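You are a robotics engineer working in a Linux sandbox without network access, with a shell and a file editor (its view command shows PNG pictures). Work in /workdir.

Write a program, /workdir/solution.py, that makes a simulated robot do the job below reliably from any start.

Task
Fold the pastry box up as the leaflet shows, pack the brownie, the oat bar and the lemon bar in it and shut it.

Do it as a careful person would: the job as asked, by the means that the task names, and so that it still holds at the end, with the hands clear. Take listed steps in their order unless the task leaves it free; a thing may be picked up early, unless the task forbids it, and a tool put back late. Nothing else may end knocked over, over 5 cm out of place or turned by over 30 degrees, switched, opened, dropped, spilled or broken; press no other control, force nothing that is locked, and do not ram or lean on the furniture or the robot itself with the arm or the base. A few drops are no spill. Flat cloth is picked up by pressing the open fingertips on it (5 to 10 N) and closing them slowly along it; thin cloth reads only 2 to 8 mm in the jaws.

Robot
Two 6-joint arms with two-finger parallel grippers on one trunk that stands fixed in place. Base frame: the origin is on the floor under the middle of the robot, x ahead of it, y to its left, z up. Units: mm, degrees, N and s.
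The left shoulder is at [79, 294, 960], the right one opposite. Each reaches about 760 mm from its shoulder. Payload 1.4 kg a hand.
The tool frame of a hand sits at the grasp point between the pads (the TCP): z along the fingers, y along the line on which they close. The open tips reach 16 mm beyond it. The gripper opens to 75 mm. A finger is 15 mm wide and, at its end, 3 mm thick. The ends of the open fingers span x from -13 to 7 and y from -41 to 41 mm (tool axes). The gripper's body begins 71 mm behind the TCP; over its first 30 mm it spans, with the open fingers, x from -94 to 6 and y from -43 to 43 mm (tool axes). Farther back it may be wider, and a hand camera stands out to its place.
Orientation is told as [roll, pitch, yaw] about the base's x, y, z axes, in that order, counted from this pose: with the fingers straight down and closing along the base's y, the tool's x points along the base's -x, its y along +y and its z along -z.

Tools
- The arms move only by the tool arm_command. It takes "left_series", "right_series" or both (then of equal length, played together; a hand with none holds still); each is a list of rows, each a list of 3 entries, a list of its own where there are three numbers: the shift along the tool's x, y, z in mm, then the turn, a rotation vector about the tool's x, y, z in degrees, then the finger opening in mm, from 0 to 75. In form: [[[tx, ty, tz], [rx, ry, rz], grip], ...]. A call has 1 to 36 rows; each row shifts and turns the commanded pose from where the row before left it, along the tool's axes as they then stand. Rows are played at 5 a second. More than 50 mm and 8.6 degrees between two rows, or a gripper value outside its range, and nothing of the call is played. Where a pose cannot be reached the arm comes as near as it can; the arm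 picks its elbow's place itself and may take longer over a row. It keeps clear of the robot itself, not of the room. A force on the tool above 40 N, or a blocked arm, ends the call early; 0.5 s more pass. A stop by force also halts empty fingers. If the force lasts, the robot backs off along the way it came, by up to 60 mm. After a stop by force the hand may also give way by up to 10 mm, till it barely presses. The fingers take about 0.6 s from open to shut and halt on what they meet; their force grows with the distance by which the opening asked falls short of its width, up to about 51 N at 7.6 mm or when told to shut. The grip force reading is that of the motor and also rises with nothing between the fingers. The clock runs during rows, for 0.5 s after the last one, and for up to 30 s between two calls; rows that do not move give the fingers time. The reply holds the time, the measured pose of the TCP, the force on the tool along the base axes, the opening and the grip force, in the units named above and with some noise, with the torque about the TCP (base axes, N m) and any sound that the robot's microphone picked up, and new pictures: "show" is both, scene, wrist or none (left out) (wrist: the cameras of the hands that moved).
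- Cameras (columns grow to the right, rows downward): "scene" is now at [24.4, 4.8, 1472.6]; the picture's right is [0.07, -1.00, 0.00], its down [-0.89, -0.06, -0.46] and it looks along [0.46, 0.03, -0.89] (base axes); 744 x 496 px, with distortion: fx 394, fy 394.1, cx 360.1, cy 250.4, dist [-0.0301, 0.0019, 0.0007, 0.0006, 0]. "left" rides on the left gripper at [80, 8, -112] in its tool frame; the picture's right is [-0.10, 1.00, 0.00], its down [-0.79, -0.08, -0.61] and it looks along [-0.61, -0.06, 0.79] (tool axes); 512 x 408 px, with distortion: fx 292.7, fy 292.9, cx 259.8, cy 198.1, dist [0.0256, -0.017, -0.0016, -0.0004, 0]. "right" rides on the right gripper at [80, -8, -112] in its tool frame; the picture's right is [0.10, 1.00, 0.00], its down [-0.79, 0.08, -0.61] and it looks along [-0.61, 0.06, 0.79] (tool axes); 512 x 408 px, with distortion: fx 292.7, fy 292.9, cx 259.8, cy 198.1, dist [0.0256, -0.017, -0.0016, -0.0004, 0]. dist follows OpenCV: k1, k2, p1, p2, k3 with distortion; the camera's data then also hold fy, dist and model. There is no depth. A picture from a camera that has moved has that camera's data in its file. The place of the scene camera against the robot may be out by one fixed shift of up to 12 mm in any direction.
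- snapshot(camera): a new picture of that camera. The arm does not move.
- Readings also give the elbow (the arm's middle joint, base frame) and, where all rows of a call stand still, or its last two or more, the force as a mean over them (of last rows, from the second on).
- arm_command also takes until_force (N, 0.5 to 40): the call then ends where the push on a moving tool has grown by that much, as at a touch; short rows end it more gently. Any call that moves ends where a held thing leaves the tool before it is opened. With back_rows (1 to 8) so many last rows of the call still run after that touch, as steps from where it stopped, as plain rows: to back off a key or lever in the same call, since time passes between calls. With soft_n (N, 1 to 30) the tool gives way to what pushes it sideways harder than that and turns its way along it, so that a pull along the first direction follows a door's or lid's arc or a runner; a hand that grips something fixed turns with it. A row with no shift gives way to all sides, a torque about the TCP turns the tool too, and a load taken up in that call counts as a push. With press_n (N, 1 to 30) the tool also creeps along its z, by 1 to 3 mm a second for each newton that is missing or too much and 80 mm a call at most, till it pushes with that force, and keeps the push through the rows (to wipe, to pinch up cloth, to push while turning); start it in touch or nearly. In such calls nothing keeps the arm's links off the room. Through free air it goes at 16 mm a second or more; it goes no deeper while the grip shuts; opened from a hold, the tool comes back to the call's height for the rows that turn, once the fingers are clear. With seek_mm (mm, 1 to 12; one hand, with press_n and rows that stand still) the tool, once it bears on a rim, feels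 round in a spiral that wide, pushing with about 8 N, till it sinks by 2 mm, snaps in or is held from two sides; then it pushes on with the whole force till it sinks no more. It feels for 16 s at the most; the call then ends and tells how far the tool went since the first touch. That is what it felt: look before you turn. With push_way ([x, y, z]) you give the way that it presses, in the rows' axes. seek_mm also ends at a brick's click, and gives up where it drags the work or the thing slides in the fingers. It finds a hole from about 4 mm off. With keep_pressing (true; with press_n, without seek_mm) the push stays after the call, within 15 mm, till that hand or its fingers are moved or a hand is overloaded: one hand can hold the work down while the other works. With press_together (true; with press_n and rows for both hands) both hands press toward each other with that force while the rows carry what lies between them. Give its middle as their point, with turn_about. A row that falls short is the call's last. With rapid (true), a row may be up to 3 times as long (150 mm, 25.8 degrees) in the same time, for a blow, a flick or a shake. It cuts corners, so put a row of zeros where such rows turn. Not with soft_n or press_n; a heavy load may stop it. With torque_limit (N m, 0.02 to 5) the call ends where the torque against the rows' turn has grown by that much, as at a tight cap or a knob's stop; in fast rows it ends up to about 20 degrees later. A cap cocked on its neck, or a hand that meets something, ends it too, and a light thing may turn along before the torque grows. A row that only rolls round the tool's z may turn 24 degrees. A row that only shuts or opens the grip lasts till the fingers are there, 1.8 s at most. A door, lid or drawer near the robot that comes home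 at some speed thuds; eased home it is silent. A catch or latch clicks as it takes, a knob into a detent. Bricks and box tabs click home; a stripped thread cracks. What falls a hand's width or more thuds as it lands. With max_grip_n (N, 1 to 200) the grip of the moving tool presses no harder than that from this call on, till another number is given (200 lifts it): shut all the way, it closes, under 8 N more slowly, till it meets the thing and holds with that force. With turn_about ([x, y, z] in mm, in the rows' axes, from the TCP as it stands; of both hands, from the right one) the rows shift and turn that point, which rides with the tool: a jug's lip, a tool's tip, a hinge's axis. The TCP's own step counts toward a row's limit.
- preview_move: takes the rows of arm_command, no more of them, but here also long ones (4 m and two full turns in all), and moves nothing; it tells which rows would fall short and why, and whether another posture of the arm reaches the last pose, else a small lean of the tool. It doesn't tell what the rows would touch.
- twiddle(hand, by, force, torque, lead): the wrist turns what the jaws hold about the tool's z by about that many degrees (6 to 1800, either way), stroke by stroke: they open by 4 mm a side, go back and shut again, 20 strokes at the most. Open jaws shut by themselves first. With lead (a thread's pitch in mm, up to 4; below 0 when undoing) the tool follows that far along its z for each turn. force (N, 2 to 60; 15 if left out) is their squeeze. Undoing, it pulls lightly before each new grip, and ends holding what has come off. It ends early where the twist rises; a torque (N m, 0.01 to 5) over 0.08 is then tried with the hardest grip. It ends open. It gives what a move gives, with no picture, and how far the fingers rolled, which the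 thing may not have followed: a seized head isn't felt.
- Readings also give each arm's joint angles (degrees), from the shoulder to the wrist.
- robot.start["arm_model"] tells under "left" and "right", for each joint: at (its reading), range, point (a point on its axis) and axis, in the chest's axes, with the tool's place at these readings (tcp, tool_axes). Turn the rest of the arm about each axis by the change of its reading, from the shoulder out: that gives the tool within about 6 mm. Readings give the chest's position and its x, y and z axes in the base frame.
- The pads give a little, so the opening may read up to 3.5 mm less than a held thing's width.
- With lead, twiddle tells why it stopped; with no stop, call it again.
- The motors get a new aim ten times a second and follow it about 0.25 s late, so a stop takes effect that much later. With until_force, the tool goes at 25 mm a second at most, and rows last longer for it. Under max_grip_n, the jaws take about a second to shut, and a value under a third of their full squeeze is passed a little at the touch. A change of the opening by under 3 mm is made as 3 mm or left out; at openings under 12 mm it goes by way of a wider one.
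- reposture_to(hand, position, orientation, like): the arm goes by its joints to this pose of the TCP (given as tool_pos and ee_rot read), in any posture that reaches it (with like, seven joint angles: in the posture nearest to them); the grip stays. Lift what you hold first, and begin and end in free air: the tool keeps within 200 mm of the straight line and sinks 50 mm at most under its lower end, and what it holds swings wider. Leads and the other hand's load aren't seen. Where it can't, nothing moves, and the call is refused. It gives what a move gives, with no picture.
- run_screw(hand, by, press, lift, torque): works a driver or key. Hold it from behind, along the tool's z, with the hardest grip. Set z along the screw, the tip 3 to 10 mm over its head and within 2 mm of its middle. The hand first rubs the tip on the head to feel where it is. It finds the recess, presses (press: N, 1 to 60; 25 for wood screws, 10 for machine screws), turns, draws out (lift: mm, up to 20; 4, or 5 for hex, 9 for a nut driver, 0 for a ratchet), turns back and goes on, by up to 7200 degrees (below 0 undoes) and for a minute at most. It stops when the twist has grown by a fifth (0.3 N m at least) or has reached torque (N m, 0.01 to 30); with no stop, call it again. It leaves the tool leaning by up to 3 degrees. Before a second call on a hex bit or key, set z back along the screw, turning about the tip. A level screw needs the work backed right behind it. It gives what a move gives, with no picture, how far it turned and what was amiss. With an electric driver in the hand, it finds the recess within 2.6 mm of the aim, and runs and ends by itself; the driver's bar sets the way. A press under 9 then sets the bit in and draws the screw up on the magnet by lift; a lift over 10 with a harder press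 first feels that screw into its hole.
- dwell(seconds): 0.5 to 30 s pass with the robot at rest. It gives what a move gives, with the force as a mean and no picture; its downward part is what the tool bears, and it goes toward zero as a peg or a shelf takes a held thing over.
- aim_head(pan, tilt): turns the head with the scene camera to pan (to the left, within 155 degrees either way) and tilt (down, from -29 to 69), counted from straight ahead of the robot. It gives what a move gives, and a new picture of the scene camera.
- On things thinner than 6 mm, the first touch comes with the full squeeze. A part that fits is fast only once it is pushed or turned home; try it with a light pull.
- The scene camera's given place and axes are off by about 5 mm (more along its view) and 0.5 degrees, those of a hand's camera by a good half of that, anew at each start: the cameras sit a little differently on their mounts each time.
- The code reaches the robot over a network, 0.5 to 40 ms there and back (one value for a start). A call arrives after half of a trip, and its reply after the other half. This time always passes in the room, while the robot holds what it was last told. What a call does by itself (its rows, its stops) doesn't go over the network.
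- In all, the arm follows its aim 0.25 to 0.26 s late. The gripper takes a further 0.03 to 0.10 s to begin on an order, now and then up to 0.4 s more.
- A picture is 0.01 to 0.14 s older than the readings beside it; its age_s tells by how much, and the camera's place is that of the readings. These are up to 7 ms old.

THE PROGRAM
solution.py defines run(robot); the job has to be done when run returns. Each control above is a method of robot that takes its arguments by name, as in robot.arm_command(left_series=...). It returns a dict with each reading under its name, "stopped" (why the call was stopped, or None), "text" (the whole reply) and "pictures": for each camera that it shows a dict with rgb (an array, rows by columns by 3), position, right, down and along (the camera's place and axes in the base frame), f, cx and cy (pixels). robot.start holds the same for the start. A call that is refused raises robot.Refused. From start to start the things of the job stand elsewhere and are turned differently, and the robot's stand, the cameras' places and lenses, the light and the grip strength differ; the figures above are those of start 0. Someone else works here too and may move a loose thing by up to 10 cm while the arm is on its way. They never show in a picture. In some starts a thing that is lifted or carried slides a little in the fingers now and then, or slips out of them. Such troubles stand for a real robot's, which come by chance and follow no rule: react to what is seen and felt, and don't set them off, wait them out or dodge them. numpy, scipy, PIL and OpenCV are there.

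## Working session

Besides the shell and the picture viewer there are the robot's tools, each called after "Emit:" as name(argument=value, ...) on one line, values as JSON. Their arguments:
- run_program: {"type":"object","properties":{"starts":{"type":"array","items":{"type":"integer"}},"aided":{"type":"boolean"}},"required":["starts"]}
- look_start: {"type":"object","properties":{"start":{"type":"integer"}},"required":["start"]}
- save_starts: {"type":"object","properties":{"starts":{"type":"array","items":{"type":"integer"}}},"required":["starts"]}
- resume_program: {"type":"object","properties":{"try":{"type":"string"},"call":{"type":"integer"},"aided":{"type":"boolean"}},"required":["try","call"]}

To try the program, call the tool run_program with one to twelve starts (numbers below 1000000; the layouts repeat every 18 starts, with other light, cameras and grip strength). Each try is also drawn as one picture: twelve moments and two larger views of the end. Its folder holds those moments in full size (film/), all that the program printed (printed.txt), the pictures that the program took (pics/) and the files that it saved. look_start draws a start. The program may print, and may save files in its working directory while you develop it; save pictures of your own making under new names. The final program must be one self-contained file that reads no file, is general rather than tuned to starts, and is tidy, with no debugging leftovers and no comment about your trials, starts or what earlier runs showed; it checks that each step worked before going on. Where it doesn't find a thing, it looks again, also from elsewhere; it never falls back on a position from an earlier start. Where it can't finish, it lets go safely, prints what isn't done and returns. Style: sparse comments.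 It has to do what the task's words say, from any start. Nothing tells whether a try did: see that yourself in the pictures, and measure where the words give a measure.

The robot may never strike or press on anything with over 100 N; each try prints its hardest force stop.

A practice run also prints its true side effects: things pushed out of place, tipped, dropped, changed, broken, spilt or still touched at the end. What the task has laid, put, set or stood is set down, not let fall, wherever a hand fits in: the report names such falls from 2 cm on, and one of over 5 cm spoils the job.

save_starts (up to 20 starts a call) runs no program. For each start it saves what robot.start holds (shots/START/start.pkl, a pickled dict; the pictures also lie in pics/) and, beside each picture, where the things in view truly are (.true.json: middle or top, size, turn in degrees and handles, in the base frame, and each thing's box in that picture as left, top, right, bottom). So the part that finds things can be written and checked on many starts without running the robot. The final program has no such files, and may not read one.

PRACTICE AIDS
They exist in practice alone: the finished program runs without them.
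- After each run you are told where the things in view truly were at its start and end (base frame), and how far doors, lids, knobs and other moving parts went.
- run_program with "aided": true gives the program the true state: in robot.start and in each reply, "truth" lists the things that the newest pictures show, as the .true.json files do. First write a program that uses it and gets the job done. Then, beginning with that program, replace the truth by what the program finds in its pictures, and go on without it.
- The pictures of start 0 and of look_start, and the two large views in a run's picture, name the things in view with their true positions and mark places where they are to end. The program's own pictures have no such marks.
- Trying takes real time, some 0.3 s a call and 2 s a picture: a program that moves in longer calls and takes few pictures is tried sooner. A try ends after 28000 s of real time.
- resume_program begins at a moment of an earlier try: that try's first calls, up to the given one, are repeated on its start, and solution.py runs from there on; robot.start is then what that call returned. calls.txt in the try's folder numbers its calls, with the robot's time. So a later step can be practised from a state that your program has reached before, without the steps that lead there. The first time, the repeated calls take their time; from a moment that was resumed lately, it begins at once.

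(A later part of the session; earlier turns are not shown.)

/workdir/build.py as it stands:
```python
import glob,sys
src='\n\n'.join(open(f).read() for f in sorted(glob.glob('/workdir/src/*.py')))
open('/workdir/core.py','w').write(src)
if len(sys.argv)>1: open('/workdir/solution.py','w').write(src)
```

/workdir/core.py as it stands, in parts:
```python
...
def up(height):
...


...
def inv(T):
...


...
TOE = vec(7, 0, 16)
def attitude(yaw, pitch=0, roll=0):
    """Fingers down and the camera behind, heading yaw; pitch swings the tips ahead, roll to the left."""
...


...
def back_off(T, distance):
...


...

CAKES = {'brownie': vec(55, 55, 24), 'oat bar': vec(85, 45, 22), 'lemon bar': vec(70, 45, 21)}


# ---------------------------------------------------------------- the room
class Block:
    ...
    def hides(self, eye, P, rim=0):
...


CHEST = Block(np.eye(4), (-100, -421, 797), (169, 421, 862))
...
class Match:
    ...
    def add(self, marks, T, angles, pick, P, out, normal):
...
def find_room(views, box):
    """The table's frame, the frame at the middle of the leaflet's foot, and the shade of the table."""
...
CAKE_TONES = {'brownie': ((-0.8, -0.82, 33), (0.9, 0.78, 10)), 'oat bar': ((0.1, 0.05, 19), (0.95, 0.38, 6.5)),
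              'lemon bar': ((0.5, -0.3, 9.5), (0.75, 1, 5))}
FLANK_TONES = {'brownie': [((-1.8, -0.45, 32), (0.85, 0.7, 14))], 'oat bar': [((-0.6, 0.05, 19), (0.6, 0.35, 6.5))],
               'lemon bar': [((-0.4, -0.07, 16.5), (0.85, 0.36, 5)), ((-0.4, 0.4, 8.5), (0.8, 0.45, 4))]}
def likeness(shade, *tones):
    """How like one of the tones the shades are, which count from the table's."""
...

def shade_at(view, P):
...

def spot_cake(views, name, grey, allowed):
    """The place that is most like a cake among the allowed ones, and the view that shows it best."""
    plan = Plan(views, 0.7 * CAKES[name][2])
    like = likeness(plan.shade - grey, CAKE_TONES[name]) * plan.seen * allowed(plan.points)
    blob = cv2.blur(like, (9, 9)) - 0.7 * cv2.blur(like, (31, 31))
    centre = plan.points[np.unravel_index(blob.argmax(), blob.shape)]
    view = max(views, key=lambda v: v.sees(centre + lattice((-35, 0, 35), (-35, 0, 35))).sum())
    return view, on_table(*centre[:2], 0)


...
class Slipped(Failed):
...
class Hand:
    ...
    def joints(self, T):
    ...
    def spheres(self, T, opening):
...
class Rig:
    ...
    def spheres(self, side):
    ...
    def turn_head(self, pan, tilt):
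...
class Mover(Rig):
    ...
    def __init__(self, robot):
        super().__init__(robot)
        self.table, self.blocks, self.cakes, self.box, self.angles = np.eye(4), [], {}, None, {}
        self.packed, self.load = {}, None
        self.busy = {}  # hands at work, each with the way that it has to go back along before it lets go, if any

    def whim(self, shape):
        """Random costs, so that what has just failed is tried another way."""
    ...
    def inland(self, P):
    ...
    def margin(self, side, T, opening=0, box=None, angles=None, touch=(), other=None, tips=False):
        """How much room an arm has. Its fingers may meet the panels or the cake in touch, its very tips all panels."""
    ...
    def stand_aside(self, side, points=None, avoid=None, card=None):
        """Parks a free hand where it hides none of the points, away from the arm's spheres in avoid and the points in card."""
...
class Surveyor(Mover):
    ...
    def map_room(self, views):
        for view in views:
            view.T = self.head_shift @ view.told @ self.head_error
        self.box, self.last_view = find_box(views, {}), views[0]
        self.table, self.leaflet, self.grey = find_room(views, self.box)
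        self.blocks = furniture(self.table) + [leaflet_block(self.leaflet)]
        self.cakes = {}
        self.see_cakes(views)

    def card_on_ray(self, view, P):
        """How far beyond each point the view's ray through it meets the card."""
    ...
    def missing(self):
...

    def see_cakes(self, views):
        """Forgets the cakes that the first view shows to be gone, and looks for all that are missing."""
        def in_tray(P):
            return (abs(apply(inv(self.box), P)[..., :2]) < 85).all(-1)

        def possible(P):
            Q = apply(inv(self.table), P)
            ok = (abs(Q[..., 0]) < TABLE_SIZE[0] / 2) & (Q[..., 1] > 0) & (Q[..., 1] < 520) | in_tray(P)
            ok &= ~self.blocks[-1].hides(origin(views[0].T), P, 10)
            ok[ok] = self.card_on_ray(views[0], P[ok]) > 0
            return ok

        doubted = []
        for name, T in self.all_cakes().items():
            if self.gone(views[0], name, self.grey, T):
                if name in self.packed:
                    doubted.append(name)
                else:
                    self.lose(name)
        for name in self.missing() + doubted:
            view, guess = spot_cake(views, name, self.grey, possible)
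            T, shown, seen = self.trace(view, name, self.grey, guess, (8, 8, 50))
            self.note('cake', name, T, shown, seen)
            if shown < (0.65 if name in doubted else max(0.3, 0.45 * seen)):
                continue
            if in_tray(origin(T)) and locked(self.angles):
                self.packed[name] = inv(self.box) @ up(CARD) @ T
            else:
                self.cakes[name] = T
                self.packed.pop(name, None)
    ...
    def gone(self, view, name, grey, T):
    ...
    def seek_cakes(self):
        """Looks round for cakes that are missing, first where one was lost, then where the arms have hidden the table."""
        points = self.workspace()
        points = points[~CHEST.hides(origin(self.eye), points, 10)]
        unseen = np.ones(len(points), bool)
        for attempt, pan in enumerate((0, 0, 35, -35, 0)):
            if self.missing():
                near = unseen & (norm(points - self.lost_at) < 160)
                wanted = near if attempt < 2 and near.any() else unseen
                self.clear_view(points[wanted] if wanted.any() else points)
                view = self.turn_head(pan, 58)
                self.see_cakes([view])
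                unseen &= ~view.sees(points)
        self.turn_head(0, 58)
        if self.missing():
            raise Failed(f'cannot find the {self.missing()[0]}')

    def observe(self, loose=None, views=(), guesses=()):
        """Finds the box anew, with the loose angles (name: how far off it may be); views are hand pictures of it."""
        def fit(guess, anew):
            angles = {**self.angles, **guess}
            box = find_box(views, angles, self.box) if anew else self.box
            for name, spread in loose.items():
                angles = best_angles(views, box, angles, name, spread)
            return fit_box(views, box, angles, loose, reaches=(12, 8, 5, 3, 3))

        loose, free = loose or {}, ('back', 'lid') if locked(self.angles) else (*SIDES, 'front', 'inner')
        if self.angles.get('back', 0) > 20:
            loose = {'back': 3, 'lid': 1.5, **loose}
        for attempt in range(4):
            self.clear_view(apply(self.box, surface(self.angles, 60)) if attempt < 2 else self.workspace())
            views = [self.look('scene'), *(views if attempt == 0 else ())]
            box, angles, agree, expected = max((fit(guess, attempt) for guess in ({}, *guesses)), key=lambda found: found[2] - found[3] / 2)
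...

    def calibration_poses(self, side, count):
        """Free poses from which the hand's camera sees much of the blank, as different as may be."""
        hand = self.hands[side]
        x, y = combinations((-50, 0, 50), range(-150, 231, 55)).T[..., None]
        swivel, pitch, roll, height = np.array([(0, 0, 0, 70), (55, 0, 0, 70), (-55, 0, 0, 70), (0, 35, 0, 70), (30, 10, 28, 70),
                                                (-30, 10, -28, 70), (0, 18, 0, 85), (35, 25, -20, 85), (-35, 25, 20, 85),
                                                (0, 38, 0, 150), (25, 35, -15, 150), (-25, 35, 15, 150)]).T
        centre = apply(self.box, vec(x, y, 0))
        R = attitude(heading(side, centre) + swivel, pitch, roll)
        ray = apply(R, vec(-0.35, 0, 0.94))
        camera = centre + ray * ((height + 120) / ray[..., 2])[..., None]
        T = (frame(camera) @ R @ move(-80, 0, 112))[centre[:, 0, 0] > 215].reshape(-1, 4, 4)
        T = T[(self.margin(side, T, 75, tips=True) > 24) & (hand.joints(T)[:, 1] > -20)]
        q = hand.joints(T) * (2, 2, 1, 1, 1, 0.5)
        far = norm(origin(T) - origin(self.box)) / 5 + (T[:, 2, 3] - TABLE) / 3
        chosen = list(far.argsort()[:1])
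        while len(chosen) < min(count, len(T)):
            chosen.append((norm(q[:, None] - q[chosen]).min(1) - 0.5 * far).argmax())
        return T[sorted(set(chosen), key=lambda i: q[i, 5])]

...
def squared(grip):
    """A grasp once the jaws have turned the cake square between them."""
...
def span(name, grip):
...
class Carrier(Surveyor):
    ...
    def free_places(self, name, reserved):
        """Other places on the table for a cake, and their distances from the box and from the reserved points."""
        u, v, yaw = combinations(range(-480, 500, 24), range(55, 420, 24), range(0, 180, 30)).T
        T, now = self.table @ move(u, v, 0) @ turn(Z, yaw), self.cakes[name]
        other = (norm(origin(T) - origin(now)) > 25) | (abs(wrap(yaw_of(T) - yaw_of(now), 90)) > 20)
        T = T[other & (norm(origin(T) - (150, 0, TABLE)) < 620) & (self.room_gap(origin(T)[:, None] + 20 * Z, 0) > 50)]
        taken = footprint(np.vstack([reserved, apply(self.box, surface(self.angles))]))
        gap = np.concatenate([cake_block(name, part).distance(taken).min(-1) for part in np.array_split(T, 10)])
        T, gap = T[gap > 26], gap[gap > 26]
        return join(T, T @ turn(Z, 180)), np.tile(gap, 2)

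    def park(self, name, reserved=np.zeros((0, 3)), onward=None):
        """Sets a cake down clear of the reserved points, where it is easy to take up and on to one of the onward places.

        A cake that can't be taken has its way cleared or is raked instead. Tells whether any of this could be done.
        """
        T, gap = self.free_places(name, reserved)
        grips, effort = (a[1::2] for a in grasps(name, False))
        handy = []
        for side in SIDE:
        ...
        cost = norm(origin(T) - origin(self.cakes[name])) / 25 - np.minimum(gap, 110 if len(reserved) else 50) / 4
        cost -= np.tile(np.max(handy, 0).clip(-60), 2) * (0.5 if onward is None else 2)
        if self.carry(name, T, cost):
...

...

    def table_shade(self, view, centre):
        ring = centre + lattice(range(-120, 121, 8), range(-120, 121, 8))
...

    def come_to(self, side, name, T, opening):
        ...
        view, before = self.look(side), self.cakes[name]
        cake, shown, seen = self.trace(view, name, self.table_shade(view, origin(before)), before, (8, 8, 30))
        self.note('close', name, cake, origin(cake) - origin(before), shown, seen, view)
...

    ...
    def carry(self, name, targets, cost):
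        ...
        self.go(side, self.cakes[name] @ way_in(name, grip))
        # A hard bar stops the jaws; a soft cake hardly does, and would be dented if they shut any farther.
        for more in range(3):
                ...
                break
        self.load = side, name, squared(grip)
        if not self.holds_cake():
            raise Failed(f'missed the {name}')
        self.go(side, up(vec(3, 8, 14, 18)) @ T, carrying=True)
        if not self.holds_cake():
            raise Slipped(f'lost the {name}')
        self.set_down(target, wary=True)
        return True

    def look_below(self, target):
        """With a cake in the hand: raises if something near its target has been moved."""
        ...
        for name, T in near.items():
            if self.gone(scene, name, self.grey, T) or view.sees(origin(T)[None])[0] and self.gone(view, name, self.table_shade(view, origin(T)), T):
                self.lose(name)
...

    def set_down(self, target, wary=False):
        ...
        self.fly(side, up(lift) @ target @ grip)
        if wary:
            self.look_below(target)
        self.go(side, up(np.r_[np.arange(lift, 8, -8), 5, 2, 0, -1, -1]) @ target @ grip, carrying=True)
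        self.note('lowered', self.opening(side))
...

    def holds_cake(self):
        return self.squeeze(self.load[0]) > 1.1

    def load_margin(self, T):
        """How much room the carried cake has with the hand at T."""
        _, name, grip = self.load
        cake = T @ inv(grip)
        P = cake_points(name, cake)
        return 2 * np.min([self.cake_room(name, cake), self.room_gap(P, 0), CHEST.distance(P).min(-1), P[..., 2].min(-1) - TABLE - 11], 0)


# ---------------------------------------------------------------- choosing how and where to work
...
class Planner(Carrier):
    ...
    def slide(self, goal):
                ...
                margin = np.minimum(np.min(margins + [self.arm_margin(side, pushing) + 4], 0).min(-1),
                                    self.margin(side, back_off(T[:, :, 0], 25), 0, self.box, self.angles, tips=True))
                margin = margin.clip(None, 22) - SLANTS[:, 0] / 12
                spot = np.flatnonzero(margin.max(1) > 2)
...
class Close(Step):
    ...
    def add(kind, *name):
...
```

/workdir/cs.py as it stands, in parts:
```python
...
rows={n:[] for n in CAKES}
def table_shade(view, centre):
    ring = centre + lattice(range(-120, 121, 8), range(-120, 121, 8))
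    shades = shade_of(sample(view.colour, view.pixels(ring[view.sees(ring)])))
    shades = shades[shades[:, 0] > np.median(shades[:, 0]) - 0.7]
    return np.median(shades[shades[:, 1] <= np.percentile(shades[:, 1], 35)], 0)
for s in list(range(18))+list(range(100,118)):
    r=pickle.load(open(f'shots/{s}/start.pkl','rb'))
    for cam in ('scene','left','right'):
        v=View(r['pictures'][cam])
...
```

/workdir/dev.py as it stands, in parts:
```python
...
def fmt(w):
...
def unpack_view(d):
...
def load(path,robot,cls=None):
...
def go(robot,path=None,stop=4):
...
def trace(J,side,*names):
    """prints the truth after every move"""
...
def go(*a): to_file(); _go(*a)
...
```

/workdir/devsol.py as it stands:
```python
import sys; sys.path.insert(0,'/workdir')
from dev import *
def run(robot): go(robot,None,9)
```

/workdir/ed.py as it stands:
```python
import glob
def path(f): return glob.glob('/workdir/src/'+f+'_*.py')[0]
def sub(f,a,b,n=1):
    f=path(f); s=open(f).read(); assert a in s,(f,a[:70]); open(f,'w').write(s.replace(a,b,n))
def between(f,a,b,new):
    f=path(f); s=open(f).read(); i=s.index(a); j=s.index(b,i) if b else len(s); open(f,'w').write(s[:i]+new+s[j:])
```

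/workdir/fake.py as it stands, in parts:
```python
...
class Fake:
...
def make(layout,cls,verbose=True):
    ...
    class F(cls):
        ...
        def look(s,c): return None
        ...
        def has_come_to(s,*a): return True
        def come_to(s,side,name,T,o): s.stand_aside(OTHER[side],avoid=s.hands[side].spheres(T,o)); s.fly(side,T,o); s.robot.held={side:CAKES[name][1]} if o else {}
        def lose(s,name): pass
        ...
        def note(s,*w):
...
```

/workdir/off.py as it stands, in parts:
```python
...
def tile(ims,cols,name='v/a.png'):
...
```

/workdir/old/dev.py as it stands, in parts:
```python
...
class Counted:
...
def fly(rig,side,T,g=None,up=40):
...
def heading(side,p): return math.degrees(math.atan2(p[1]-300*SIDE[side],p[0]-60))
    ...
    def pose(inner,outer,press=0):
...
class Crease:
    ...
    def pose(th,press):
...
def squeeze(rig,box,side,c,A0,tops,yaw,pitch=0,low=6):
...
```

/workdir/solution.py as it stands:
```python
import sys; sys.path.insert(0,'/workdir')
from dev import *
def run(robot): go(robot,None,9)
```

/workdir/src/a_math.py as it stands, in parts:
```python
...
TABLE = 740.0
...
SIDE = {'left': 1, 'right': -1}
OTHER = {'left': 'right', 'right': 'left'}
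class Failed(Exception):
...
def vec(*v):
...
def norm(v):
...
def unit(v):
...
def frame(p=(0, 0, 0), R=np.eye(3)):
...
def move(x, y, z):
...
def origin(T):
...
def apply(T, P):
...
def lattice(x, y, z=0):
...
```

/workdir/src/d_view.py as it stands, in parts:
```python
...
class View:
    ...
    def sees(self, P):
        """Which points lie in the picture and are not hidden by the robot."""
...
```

```bash
cd /workdir && cat > e1.py <<'E'
from ed import *
# grip
between('h',"        # A hard bar stops the jaws","        self.load = side, name, squared(grip)",'''        # The hard bar stops the jaws; a soft cake hardly does, and would be dented if they shut any farther.
        for more in range(3 if name == 'oat bar' else 1):
            opening = span(name, grip) - 0.12 * CAKES[name][1] - 3.2 * more
            self.go(side, T, [opening] * 12, max_grip_n=3 + more if name == 'oat bar' else 5)
            self.note('gripped', self.opening(side), self.squeeze(side))
            if self.squeeze(side) > 2.4:
                break
''')
between('h',"    def holds_cake","    def load_margin",'''    def holds_cake(self):
        """By the grip force or, as a soft cake may not show in it, by the colour between the fingertips."""
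        side, name, _ = self.load
        if self.squeeze(side) > 1.1 or name == 'oat bar':
            return self.squeeze(side) > 1.1
        view, P = self.look(side), apply(self.pose(side), TOE + lattice((-6, -3, 0), range(-10, 11, 5)))
        like = likeness(shade_at(view, P) - self.greys[side], CAKE_TONES[name], *FLANK_TONES[name])
        self.note('seen held', like.mean(), (self.card_on_ray(view, P) < 0).any())
        return like.mean() > 0.25 or (self.card_on_ray(view, P + 8 * unit(origin(view.T) - P) - 8 * Z) < 0).any()

''')
between('h',"    def table_shade","    def come_to","")
sub('h',"""        cake, shown, seen = self.trace(view, name, self.table_shade(view, origin(before)), before, (8, 8, 30))""",
"""        self.greys[side] = table_shade(view, origin(before))
        cake, shown, seen = self.trace(view, name, self.greys[side], before, (8, 8, 30))""")
sub('h',"self.gone(view, name, self.table_shade(view, origin(T)), T)","self.gone(view, name, table_shade(view, origin(T)), T)")
sub('h',"self.gone(scene, name, self.grey, T)","self.gone(scene, name, self.greys['scene'], T)")
sub('e',"def spot_cake(",'''def table_shade(view, centre):
    ring = centre + lattice(range(-120, 121, 8), range(-120, 121, 8))
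    shades = shade_at(view, ring[view.sees(ring)])
    shades = shades[shades[:, 0] > np.median(shades[:, 0]) - 0.7]
    return np.median(shades[shades[:, 1] <= np.percentile(shades[:, 1], 35)], 0)


def spot_cake(''')
sub('g',"self.table, self.leaflet, self.grey = find_room","self.table, self.leaflet, self.greys['scene'] = find_room")
sub('f',"        self.packed, self.load = {}, None\n","        self.packed, self.load = {}, None\n        self.greys = {}  # the table's shade in each camera\n")
sub('g',"    def see_cakes(self, views):","    def see_cakes(self, views, camera='scene'):")
sub('g',"        doubted = []\n","        doubted, grey = [], self.greys[camera]\n")
sub('g',"self.gone(views[0], name, self.grey, T)","self.gone(views[0], name, grey, T)")
sub('g',"spot_cake(views, name, self.grey, possible)","spot_cake(views, name, grey, possible)")
sub('g',"self.trace(view, name, self.grey, guess","self.trace(view, name, grey, guess")
sub('g','''        self.turn_head(0, 58)
        if self.missing():
            raise Failed(f'cannot find the {self.missing()[0]}')
''','''        self.turn_head(0, 58)
        for side in SIDE:
            if self.missing():
                self.peer(side, self.lost_at)
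        if self.missing():
            raise Failed(f'cannot find the {self.missing()[0]}')

    def peer(self, side, point):
        """Looks for cakes round a point with a hand's camera, if it gets near enough."""
        hand = self.hands[side]
        T, centres = self.poses_to_see(side, point + lattice(range(-120, 121, 40), range(-120, 121, 40)))
        cost = norm(centres - point) - (T[:, 2, 3] - TABLE) / 2 + self.whim(len(T)) * 5
        if len(T):
            self.stand_aside(OTHER[side], avoid=hand.spheres(T[cost.argmin()], 75))
            self.fly(side, T[cost.argmin()], 75)
            view = self.look(side)
            self.greys[side] = table_shade(view, centres[cost.argmin()])
            self.see_cakes([view], side)
''')
between('g',"    def calibration_poses","        q = hand.joints(T) * (2",'''    def poses_to_see(self, side, centres):
        """Free poses from which a hand's camera looks at one of the centres, and that centre."""
        swivel, pitch, roll, height = np.array([(0, 0, 0, 70), (55, 0, 0, 70), (-55, 0, 0, 70), (0, 35, 0, 70), (30, 10, 28, 70),
                                                (-30, 10, -28, 70), (0, 18, 0, 85), (35, 25, -20, 85), (-35, 25, 20, 85),
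                                                (0, 38, 0, 150), (25, 35, -15, 150), (-25, 35, 15, 150)]).T
        R = attitude(heading(side, centres[:, None]) + swivel, pitch, roll)
        ray = apply(R, vec(-0.35, 0, 0.94))
        camera = centres[:, None] + ray * ((height + 120) / ray[..., 2])[..., None]
        T = (frame(camera) @ R @ move(-80, 0, 112)).reshape(-1, 4, 4)
        free = (self.margin(side, T, 75, self.box, self.angles, tips=True) > 24) & (self.hands[side].joints(T)[:, 1] > -20)
        return T[free], np.repeat(centres, len(height), 0)[free]

    def calibration_poses(self, side, count):
        """Poses from which a hand's camera sees much of the blank, as different as may be."""
        centres = apply(self.box, lattice((-50, 0, 50), range(-150, 231, 55)))
        T, _ = self.poses_to_see(side, centres[centres[:, 0] > 215])
''')
sub('g',"        q = hand.joints(T) * (2","        q = self.hands[side].joints(T) * (2")
# parking
sub('h',"        cost -= np.tile(np.max(handy, 0)","""        cost += (100 - self.inland(origin(T))).clip(0) / 5 + 15 * CHEST.hides(origin(self.eye), origin(T), 20)
        cost -= np.tile(np.max(handy, 0)""")
sub('h',"range(-480, 500, 24)","range(-456, 500, 24)")
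E
python3 e1.py; python3 build.py; grep -n "self.grey\b" src/* dev.py fake.py; sed -n '/^def apply/,/^$/p' src/a_math.py; cat dry.sh; sed -n 1,200p fake.py | head -120
```

```text
def apply(T, P):
    P = np.asarray(P, float)
    shift = origin(T)[..., None, :] if P.ndim > 1 and T.ndim > 2 else origin(T)
    return P @ np.swapaxes(T[..., :3, :3], -1, -2) + shift

#!/bin/bash
export OMP_NUM_THREADS=1 OPENBLAS_NUM_THREADS=1
printf "%s\n" ${@:-$(seq 0 17)} | xargs -P2 -I{} sh -c 'python3 t2.py {} > dry/{}.txt 2>&1'
for i in ${@:-$(seq 0 17)}; do echo $i $(grep -c slide dry/$i.txt)s $(grep -c drag dry/$i.txt)d $(grep -c carry dry/$i.txt)c $(grep -c 'rake ' dry/$i.txt)t $(grep -c limit dry/$i.txt)L $(grep -c FAILED dry/$i.txt)F $(tail -2 dry/$i.txt | cut -c1-70); done
# kinematic stand-in for the robot: checks planning and reach on all layouts
import sys,pickle,time,core
from core import *
import dev
from dev import fmt
class Fake:
    class Refused(Exception): pass
    def __init__(s):
        s.start=pickle.load(open('/workdir/shots/0/start.pkl','rb')); s.r=dict(s.start); s.T={k:read_pose(s.start,k) for k in SIDE}; s.n=0; s.rows=0; s.held={}; s.put('left',tip_at(vec(250,380,950),15)); s.put('right',tip_at(vec(200,-170,950),43)); s.start=dict(s.r)
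    def put(s,k,T):
        s.T[k]=T; s.r[k+'_tool_pos']=origin(T); s.r[k+'_ee_rot']=Rotation.from_matrix((T@DOWN)[:3,:3]).as_euler('xyz',degrees=True); s.r['stopped']=None
    def arm_command(s,**a):
        s.n+=1
        for k in SIDE:
            for t,r,g in a.get(k+'_series',[]):
                s.put(k,s.T[k]@nudge(np.r_[t,r])); s.r[k+'_opening']=max(g,s.held.get(k,2.5)); s.r[k+'_gripper_force']=10; s.r[k+'_ft_force']=[0,0,14]; s.rows+=1
                sl=slack(joints_for(k,s.T[k]))
                if sl<0: print('   !! limit',k,round(sl,1),joints_for(k,s.T[k]))
        s.r['heard']='click, click'; return dict(s.r)
    def dwell(s,seconds): s.n+=1; return dict(s.r)
def make(layout,cls,verbose=True):
    L=pickle.load(open('/workdir/layouts.pkl','rb'))[layout]
    class F(cls):
        def observe(s,loose=None,views=(),guesses=()): s.clear_view(apply(s.box,surface(s.angles,60)))
        def make_sure(s,side): pass
        calibrated_at=None
        def look(s,c): return None
        def follow(s): pass
        def take_aim(s,side): pass
        def look_below(s,T): pass
        def narrow(s,side,o): s.set_grip(side,o)
        def has_come_to(s,*a): return True
        def come_to(s,side,name,T,o): s.stand_aside(OTHER[side],avoid=s.hands[side].spheres(T,o)); s.fly(side,T,o); s.robot.held={side:CAKES[name][1]} if o else {}
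        def lose(s,name): pass
        def seek_cakes(s): pass
        def set_down(s,*a,**k): cls.set_down(s,*a,**k); s.robot.held={}
        def approach(s,side,T,opening,*a,**k): s.robot.held[side]=9 if a==(45,) and opening==30 else 2.5; cls.approach(s,side,T,opening,*a,**k)
        def note(s,*w):
            if verbose and w[0] not in ('pinched','squeezed','clamped','turned','pressed','lifted','wall','gripped','lowered','closing','seated','rubbed'): print(' ',*map(fmt,w),flush=True)
    J=F(Fake()); J.box,J.table,J.leaflet,J.cakes=L['box'],L['table'],L['leaflet'],dict(L['cakes']); J.blocks=furniture(J.table)+[leaflet_block(J.leaflet)]; J.eye=frame((24,5,1472))
    for h in J.hands.values(): h.lens=np.eye(4)
    return J
Hand.leaning=lambda s,T,force,point: T+0*frame(force)
_seat=Seat.do
def seat(s,job,*a):
    try: _seat(s,job,*a)
    except Failed as e:
        if 'missed the top' not in str(e): raise
    job.angles=s.after; return {}
Seat.do=seat
def state(lay,i,verbose=True):
    J=make(lay,Job,verbose); J.box,J.angles,J.cakes,J.packed,T,g=pickle.load(open('/workdir/dry/%d_%d.pkl'%(lay,i),'rb'))
    for k in SIDE: J.robot.put(k,T[k]); J.hands[k].command=T[k]; J.hands[k].grip=g[k]; J.robot.r[k+'_opening']=g[k]
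    J.reading=dict(J.robot.r); return J
```

```bash
cd /workdir && cat > e1.py <<'E'
from ed import *
between('h',"    def holds_cake","    def load_margin",'''    def holds_cake(self):
        """By the jaws or, as a soft cake may not tell on them, by the colour between the fingertips."""
        side, name, _ = self.load
        if self.squeeze(side) > 1.1 or self.opening(side) > self.hands[side].grip + 3:
            return True
        if name == HARD_CAKE:
            return False
        view, P = self.look(side), apply(self.pose(side), TOE + lattice((-6, -3, 0), range(-10, 11, 5)))
        like = likeness(shade_at(view, P) - self.greys[side], CAKE_TONES[name], *FLANK_TONES[name])
        hidden = (self.card_on_ray(view, P - 6 * Z) < -15).any()
        self.note('seen held', like.mean(), hidden)
        return like.mean() > 0.25 or hidden

    def check_hold(self):
        if not self.holds_cake():
            raise Slipped(f'the {self.load[1]} is not in the hand')

''')
sub('h',"range(3 if name == 'oat bar' else 1)","range(3 if name == HARD_CAKE else 1)")
sub('h',"3 + more if name == 'oat bar' else 5","3 + more if name == HARD_CAKE else 5")
sub('c',"'lemon bar': vec(70, 45, 21)}\n","'lemon bar': vec(70, 45, 21)}\nHARD_CAKE = 'oat bar'\n")
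between('h',"        if not self.holds_cake():\n            raise Failed(f'missed","        self.set_down(target, wary=True)","""        self.go(side, up(vec(3, 8, 14, 18)) @ T, carrying=True)
        self.check_hold()
""")
sub('h',"""        if wary:
            self.look_below(target)
""","""        self.check_hold()
        if wary:
            self.look_below(target)
""")
sub('h',"""        if not self.holds_cake():
            raise Slipped(f'lost the {name}')
""","""        self.check_hold()
""")
E
python3 e1.py; python3 build.py; grep -n "holds_cake\|check_hold" src/*; cat mklay.py | head -30; for r in 203 209; do grep -v -E "aim|sure|follow|close|cake " runs/110_start$r/full.txt | grep -B14 -A3 "could not move" | cut -c1-170; echo; done
```

```text
src/h_cakes.py:262:        self.check_hold()
src/h_cakes.py:281:        self.check_hold()
src/h_cakes.py:286:        self.check_hold()
src/h_cakes.py:292:    def holds_cake(self):
src/h_cakes.py:305:    def check_hold(self):
src/h_cakes.py:306:        if not self.holds_cake():
src/l_run.py:30:        if self.holds_cake():
src/l_run.py:33:        if self.holds_cake():
from off import *
L={}
for s in range(18):
    vs,tr=shot(s); b=tr['pastry box']; box=on_table(*b['centre'][:2],b['yaw'])
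    if s in (1,2,6): vs,_=shot(s+18)
    plan=Plan(vs); table,grey=find_table(plan,box); leaf=find_leaflet(plan,origin(vs[0].T),table,grey)
    for f in glob.glob(f'shots/{s}/pics/*.true.json'): tr.update({x['name']:x for x in json.load(open(f))['things']})
    tr.update(_ if s in (1,2,6) else {})
    lt=tr.get('box leaflet')
    cakes={k:on_table(*tr[k]['centre'][:2],tr[k]['yaw']) for k in CAKES if k in tr}
    L[s]=dict(box=box,table=table,leaflet=leaf,cakes=cakes); I=inv(table)
    f=lambda T:'(%4.0f %3.0f %4.0f)'%(*origin(I@T)[:2],yaw_of(I@T))
    print(s,'table(%.0f %.0f %.0f)'%(*origin(table)[:2],yaw_of(table)),'box',f(box),'leaf',f(leaf),lt and f(on_table(*lt['centre'][:2],lt['yaw'])),*[k[0]+f(T) for k,T in cakes.items()])
pickle.dump(L,open('layouts.pkl','wb'))
[495] lowered 39.9
[497] slide 45 (408.7 24.5 0 y44.6) 4.4
[515] rubbed {left=6.1 right=8.0} {left=-3.8 right=-2.1}
[521] observe (413.5 43.9 0 y49.3) 346/350 far side 89>89 (89) near side 87>87 (88) err [10.5  1.9  0.3]
[521] slide 20 (417.5 -14.9 0 y32.1) 22.0
[532] rubbed {left=7.7 right=8.3} {left=-2.5 right=0.8}
[537] observe (422.8 -4.7 0 y36.4) 279/343 far side 89>82 (89) near side 87>87 (88) err [10.8  2.3  0.4]
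[537] slide 6 (417.5 -14.9 0 y32.1) 22.0
[549] rubbed {left=5.2 right=12.4} {left=-1.2 right=3.6}
[555] observe (422.0 -9.0 0 y34.5) 334/380 far side 82>85 (89) near side 87>87 (88) err [10.   2.  -0.5]
[555] slide 4 (417.5 -14.9 0 y32.1) 22.0
  [559] HELD right 6.1 0.3 q [ 28.7  63.5  52.6  64.8  90.8 -44.9] dq [ 0.2 -1.6  2.7 -0.9  0.1  0.5] tip [ 485.5 -106.8  768.3] chest 44 247.0 F [-3.4, -1.1, 0.1]
[568] rubbed {left=5.2 right=11.1} {left=-0.6 right=4.0}
[574] observe (422.0 -9.1 0 y34.5) 375/380 far side 85>89 (89) near side 87>86 (88) err [10.   1.9 -0.5]
[574] TROUBLE could not move the box into reach
[575] observe (421.9 -9.0 0 y34.5) 375/380 err [ 9.9  2.  -0.5]
[575] Ear near back ear left [ 1.  0. 90.  0.] 23.4
[584] clamped 2.0

[465] observe (343.0 240.4 0 y78.8) 280/282 err [-3.   2.4 -0.2]
[465] place 11 11 12.0 1 (426.5 -22.4 0 y26.2)
[465] slide 30 (391.8 137.4 0 y60.4) 4.0
[478] rubbed {left=7.9 right=7.3} {left=1.6 right=0.5}
[484] observe (389.5 160.5 0 y66.4) 312/320 far side 90>90 (88) near side 87>87 (80) err [-2.5  2.5  0.4]
[484] slide 45 (422.1 -0.4 0 y31.0) 3.2
[499] rubbed {left=8.1 right=7.0} {left=1.4 right=-0.8}
[505] observe (427.8 17.6 0 y37.1) 368/379 far side 90>87 (88) near side 87>87 (80) err [-2.2  1.6  0.1]
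[505] slide 13 (426.5 -22.4 0 y26.2) 22.0
[516] rubbed {left=10.1 right=5.9} {left=-0.2 right=-0.3}
[521] observe (426.2 -15.3 0 y27.6) 347/398 far side 87>88 (88) near side 87>87 (80) err [-1.8  1.7  0.6]
[521] slide 3 (426.5 -22.4 0 y26.2) 22.0
[531] rubbed {left=8.0 right=6.9} {left=1.9 right=0.4}
[537] observe (426.6 -16.7 0 y27.4) 337/390 far side 88>89 (88) near side 87>87 (80) err [-2.4  2.3  0.4]
[537] TROUBLE could not move the box into reach
[538] observe (426.5 -16.7 0 y27.4) 337/390 err [-2.5  2.3  0.4]
[538] Ear near back ear right [ -1. -24. 152.   0.] 19.6
[547] clamped 1.9
```

```bash
cd /workdir && grep -v -E "sure|follow|close|cake " runs/110_start209/full.txt | awk -F'[][]' '$2>=425 && $2<=466' | cut -c1-190; python3 lg.py 110_start209 right 450 458 | cut -c1-200
```

```text
[427] gripped 44.8 5.8
[432] lowered 44.8
[434] carry lemon bar left (618.6 183.8 0 y44.2) (299.6 442.7 0 y-15.8) [3.3 0.  4.5] 41.0
  [438] stopped row 6 (left hand): the held thing left the tool; 
[440] gripped 38.8 6.3
[445] lowered 38.8
[447] slide 20 (388.3 164.7 0 y70.9) 8.3
  [453] HELD right 34.3 6.6 q [67.4 66.2 45.4 51.1 90.3 -1. ] dq [ 0.  -1.7 -1.5  9.2  2.3 -1.6] tip [271.1 201.3 773.8] chest 35 36.0 F [-3.1, -7.8, 30.5]
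  [455] stopped row 3 (right hand): the force on the tool passed its limit at 45 N (the readings are from after the stop); 
[465] observe (343.0 240.4 0 y78.8) 280/282 err [-3.   2.4 -0.2]
[465] place 11 11 12.0 1 (426.5 -22.4 0 y26.2)
[465] slide 30 (391.8 137.4 0 y60.4) 4.0
450 x6 | tip [ 281.8 -115.1  194.8] lag [1.  0.3 1.1] rot [ 0.2 -0.2 -0. ] o 0.0 g 39.7 F [ 1. -0.  0.] 
451 x6 | tip [ 281.8 -115.1  194.8] lag [1.  0.3 1.1] rot [ 0.2 -0.2 -0. ] o 0.0 g 39.4 F [ 0. -1.  0.] 
452 x36 | tip [266.  143.1  80.5] lag [ 0.8 -0.6 -0. ] rot [ 0.1  0.  -0.1] o 0.0 g 39.4 F [-1. -2. -1.] 
453 x15 | tip [268.2 171.7  53.3] lag [ -2.9 -29.6  19.5] rot [ 2.1  6.  -1.8] o 0.0 g 39.6 F [-3. -8. 30.] 
454 repos | tip [268.2 171.9  53.3] lag [ -2.9 -29.5  19.5] rot [ 2.1  5.9 -1.7] o 0.0 g 39.7 F [-2. -7. 30.] 
455 x6 | tip [265.9 160.1  59.2] lag [0. 0. 0.] rot [0. 0. 0.] o 0.0 g 0.0 F [-3. -7. 12.] 
456 repos | tip [265.9 158.9  61.6] lag [ 0.  -1.2  2.4] rot [ 0.2  0.1 -0. ] o 0.0 g 0.0 F [3. 5. 4.] 
457 x1 | tip [266.2 158.6  62.6] lag [ 0.3 -0.3  1. ] rot [ 0. -0.  0.] o 0.0 g 0.1 F [-3. -3. -1.] 
458 x4 | tip [266.2 158.7  62.7] lag [ 0.3 -0.2  1.1] rot [ 0. -0.  0.] o 0.0 g 0.0 F [-1. -2.  1.] 
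```

```bash
cd /workdir && for r in runs/110_start*; do echo "$r: $(grep -E 'TROUBLE' $r/full.txt | cut -c1-70 | tr '\n' ';')"; done; cat pz.sh
```

```text
runs/110_start199: [124] TROUBLE cannot get hold of the lemon bar;[137] TROUBLE the lemon bar has been moved;[144] TROUBLE cannot find the lemon bar;[151] TROUBLE cannot find the lemon bar;[158] TROUBLE cannot find the lemon bar;[165] TROUBLE cannot find the lemon bar;[172] TROUBLE cannot find the lemon bar;[179] TROUBLE cannot find the lemon bar;[186] TROUBLE cannot find the lemon bar;
runs/110_start201: [181] TROUBLE the oat bar has been moved;[215] TROUBLE stopped in row 9 (left hand): the held thing left the to;
runs/110_start203: [406] TROUBLE stopped in row 5 (left hand): the held thing left the to;[455] TROUBLE stopped in row 4 (left hand): the held thing left the to;[574] TROUBLE could not move the box into reach;
runs/110_start204: 
runs/110_start206: 
runs/110_start207: 
runs/110_start208: 
runs/110_start209: [411] TROUBLE the brownie has been moved;[456] TROUBLE stopped in row 3 (right hand): the force on the tool pas;[537] TROUBLE could not move the box into reach;
runs/110_start210: 
runs/110_start212: [306] TROUBLE the box has been moved;
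runs/110_start214: [61] TROUBLE stopped in row 4 (right hand): the held thing left the to;
runs/110_start215: [758] TROUBLE the brownie has been moved;[769] TROUBLE stopped in row 3 (left hand): the held thing left the to;
#!/bin/bash
# pz.sh run from to
awk -v a=${2:-0} -v b=${3:-9999} '{ if (match($0,/\[[0-9]+\]/)) n=substr($0,RSTART+1,RLENGTH-2)+0; if (n>=a && n<=b) print }' runs/$1/full.txt | grep -v "calibrated\|sure by\|follow [01]\|clamped [12]\|turned [12]\|held thing left\|HELD\|lowered\|wall 9" | sed -E 's/; the commanded.*//; s/\(the readings.*//; s/ 0 y/ y/g; s/near /n/g; s/far /f/g; s/ err .*//; s/ +/ /g; s/observe/obs/; s/([0-9]{2,})\.[0-9]/\1/g' | cut -c1-${4:-150}
```

```bash
cd /workdir && ./pz.sh 110_start209 380 447 | tail -22; python3 lg.py 110_start209 left 446 452 | cut -c1-200
```

```text
[391] obs (340 239 y78) 279/289 fback ear 86>86 (86) fside 90>90 (89)
[391] place 5 11 19 6 (419 -18 y39)
[391] carry brownie left (555 -68 y-5.3) (267 544 y74) [3.3 0. 4.5] 41
[394] close brownie (558 -67 y0.4) [3.1 1.3 0. ] 0.7 1.0 true [556. -71.] -90
[396] gripped 48 3.1
[402] carry oat bar left (634 98 y-15) (182 563 y-15) [0.5 0. 4.5] 33
[405] close oat bar (631 101 y-16) [-3.2 3. 0. ] 0.9 1.0 true [631. 98.] -17
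[407] gripped 44 4.9
[411] gone brownie (266 530 y71) 0.5 1.0
[411] TROUBLE the brownie has been moved
[420] obs (340 239 y78) 280/281
[420] cake brownie (259 525 y-1.5) 0.2 0.8 true [271. 528.] -16
[422] cake brownie (268 527 y69) 0.6 1.0 true [271. 528.] -16
[423] place 8 11 8.8 1 (417 -14 y32)
[423] carry oat bar left (631 101 y-16) (182 563 y-15) [3.3 0. 4.5] 41
[425] close oat bar (631 100 y-17) [-0.1 -1.1 0. ] 0.9 1.0 true [630. 97.] -18
[427] gripped 44 5.8
[434] carry lemon bar left (618 183 y44) (299 442 y-15) [3.3 0. 4.5] 41
[436] close lemon bar (617 188 y45) [-0.9 4.4 0. ] 0.9 1.0 true [621. 183.] 44
[440] gripped 38 6.3
[447] slide 20 (388 164 y70) 8.3
446 x4 | tip [307.4 437.8   3.4] lag [-1.5 -0.2 -0.1] rot [ 0.1  0.4 -0.1] o 52.8 g 0.0 F [ 0. -0.  2.] 
447 x6 | tip [310.2 437.7  38.9] lag [ 0.7 -0.4 -0.8] rot [-0.   0.1  0.2] o 52.8 g 0.0 F [-0. -0. -2.] 
448 x3 | tip [310.6 437.5  39.9] lag [ 1.1 -0.6  0.2] rot [-0.1  0.   0.4] o 0.0 g 39.8 F [1. 2. 0.] 
449 x20 | tip [417.6 278.5  27.1] lag [ 1.  -0.7  0.3] rot [ 0.1 -0.   0.1] o 0.0 g 39.8 F [-2.  1.  1.] 
450 x6 | tip [417.  278.5   2.6] lag [ 0.6 -0.6  0.9] rot [0.1 0.1 0.1] o 0.0 g 40.5 F [0. 1. 0.] 
451 x6 | tip [416.2 278.    0.7] lag [1.  3.6 6.9] rot [-0.9  1.1  0.1] o 0.0 g 40.2 F [ 2. -2. 15.] 
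452 x36 | tip [416.2 278.5   0.7] lag [0.9 4.1 7. ] rot [-1.1  1.2  0.1] o 0.0 g 40.5 F [ 0. -1. 14.] 
```

```bash
cd /workdir && cat > e1.py <<'E'
from ed import *
sub('i',"self.margin(side, back_off(T[:, :, 0], 25), 0, self.box, self.angles, tips=True))\n                margin = margin.clip","self.margin(side, back_off(T[:, :, 0], 25), 0, self.box, self.angles, tips=True) - 5)\n                margin = margin.clip")
E
python3 e1.py; python3 build.py
cat > mklay.py <<'E'
from dev import *
import glob
L=pickle.load(open('layouts.pkl','rb')); done=set()
for p in sorted(glob.glob('tabs/*.pkl'),reverse=True):
    l=int(p[:-4].split('start')[1])%18
    if l in done: continue
    done.add(l); V,box=pickle.load(open(p,'rb')); V=[unpack_view(v) for v in V]
    table,leaf,grey=find_room(V,box); S=L[l]['box']@inv(box)
    print(l,fmt(L[l]['table']),fmt(S@table),fmt(L[l]['leaflet']),fmt(S@leaf)); L[l]['table'],L[l]['leaflet']=S@table,S@leaf
pickle.dump(L,open('layouts.pkl','wb'))
E
cp layouts.pkl bak/layouts_old.pkl; python3 mklay.py; time ./dry.sh 1 6 9 2
```

```text
17 (117.8 64.4 0 y-51.8) (135.7 14.6 0 y-45.5) (313.6 396.6 0 y-46.2) (413.3 298.6 0 y-46.7)
16 (206.6 80.3 0 y-45.6) (211.9 72.7 0 y-45.3) (527.4 432.8 0 y-41.8) (531.9 419.2 0 y-41.0)
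14 (151.6 75.1 0 y-46.8) (178.2 38.0 0 y-45.2) (535.9 229.4 0 y-47.9) (456.5 329.5 0 y-35.6)
12 (161.6 59.5 0 y-46.5) (173.6 32.7 0 y-45.1) (506.1 330.1 0 y-49.3) (517.2 328.4 0 y-48.1)
11 (193.0 97.0 0 y-46.8) (210.5 87.7 0 y-46.0) (455.2 367.7 0 y-47.7) (488.4 367.2 0 y-39.7)
10 (117.5 30.6 0 y-46.3) (144.5 8.6 0 y-46.5) (322.1 441.6 0 y-38.5) (454.4 346.1 0 y-38.0)
9 (166.8 13.7 0 y-42.6) (171.4 44.3 0 y-46.4) (485.6 296.9 0 y-40.8) (488.2 299.5 0 y-40.7)
8 (103.3 47.1 0 y-47.9) (98.9 56.2 0 y-46.4) (422.4 314.9 0 y-48.4) (429.9 351.5 0 y-42.9)
6 (85.9 112.7 0 y-44.3) (125.8 88.0 0 y-44.3) (399.1 454.2 0 y-42.7) (411.3 452.7 0 y-42.4)
5 (180.8 47.2 0 y-45.7) (173.5 39.2 0 y-45.8) (487.7 346.7 0 y-48.8) (479.2 344.3 0 y-48.8)
3 (202.0 80.1 0 y-45.9) (209.8 83.2 0 y-45.7) (471.0 423.1 0 y-45.2) (483.3 421.4 0 y-44.9)
1 (126.9 130.4 0 y-94.6) (142.9 129.8 0 y-89.5) (563.6 98.6 0 y-95.9) (553.7 100.6 0 y-95.3)
13 (171.5 31.8 0 y-44.7) (172.5 41.4 0 y-44.7) (514.2 322.8 0 y-57.1) (515.0 371.9 0 y-49.3)
4 (215.2 61.4 0 y-44.8) (208.8 74.1 0 y-44.5) (456.0 372.9 0 y-43.3) (457.4 378.3 0 y-41.7)
2 (92.4 206.5 0 y-46.0) (93.4 199.5 0 y-46.2) (377.7 485.1 0 y-33.2) (389.7 482.0 0 y-34.7)
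7 (255.0 -83.0 0 y-90.0) (252.7 -109.9 0 y-90.2) (718.5 -88.6 0 y-99.2) (709.9 -95.0 0 y-99.0)
0 (181.0 59.7 0 y-47.5) (171.4 39.8 0 y-44.6) (522.7 396.8 0 y-46.3) (507.2 401.2 0 y-45.7)
15 (261.6 -46.4 0 y-90.5) (249.6 -56.8 0 y-89.8) (692.0 -88.7 0 y-77.8) (687.4 -72.5 0 y-78.6)
1 2s 1d 4c 0t 0L 0F DONE time 77 calls 470 rows 4361
6 5s 2d 9c 0t 0L 0F DONE time 104 calls 611 rows 5671
9 4s 1d 7c 0t 0L 0F DONE time 160 calls 560 rows 5201
2 4s 4d 7c 0t 0L 0F DONE time 117 calls 554 rows 5341
real	3m57.683s
user	7m17.628s
sys	0m14.576s
```

```bash
cd /workdir && cp devsol.py solution.py && rm -rf bak/src111 && cp -r src bak/src111 && df -h . | tail -1
```

```text
/dev/vda        252G  8.4G   73G  11% /
```

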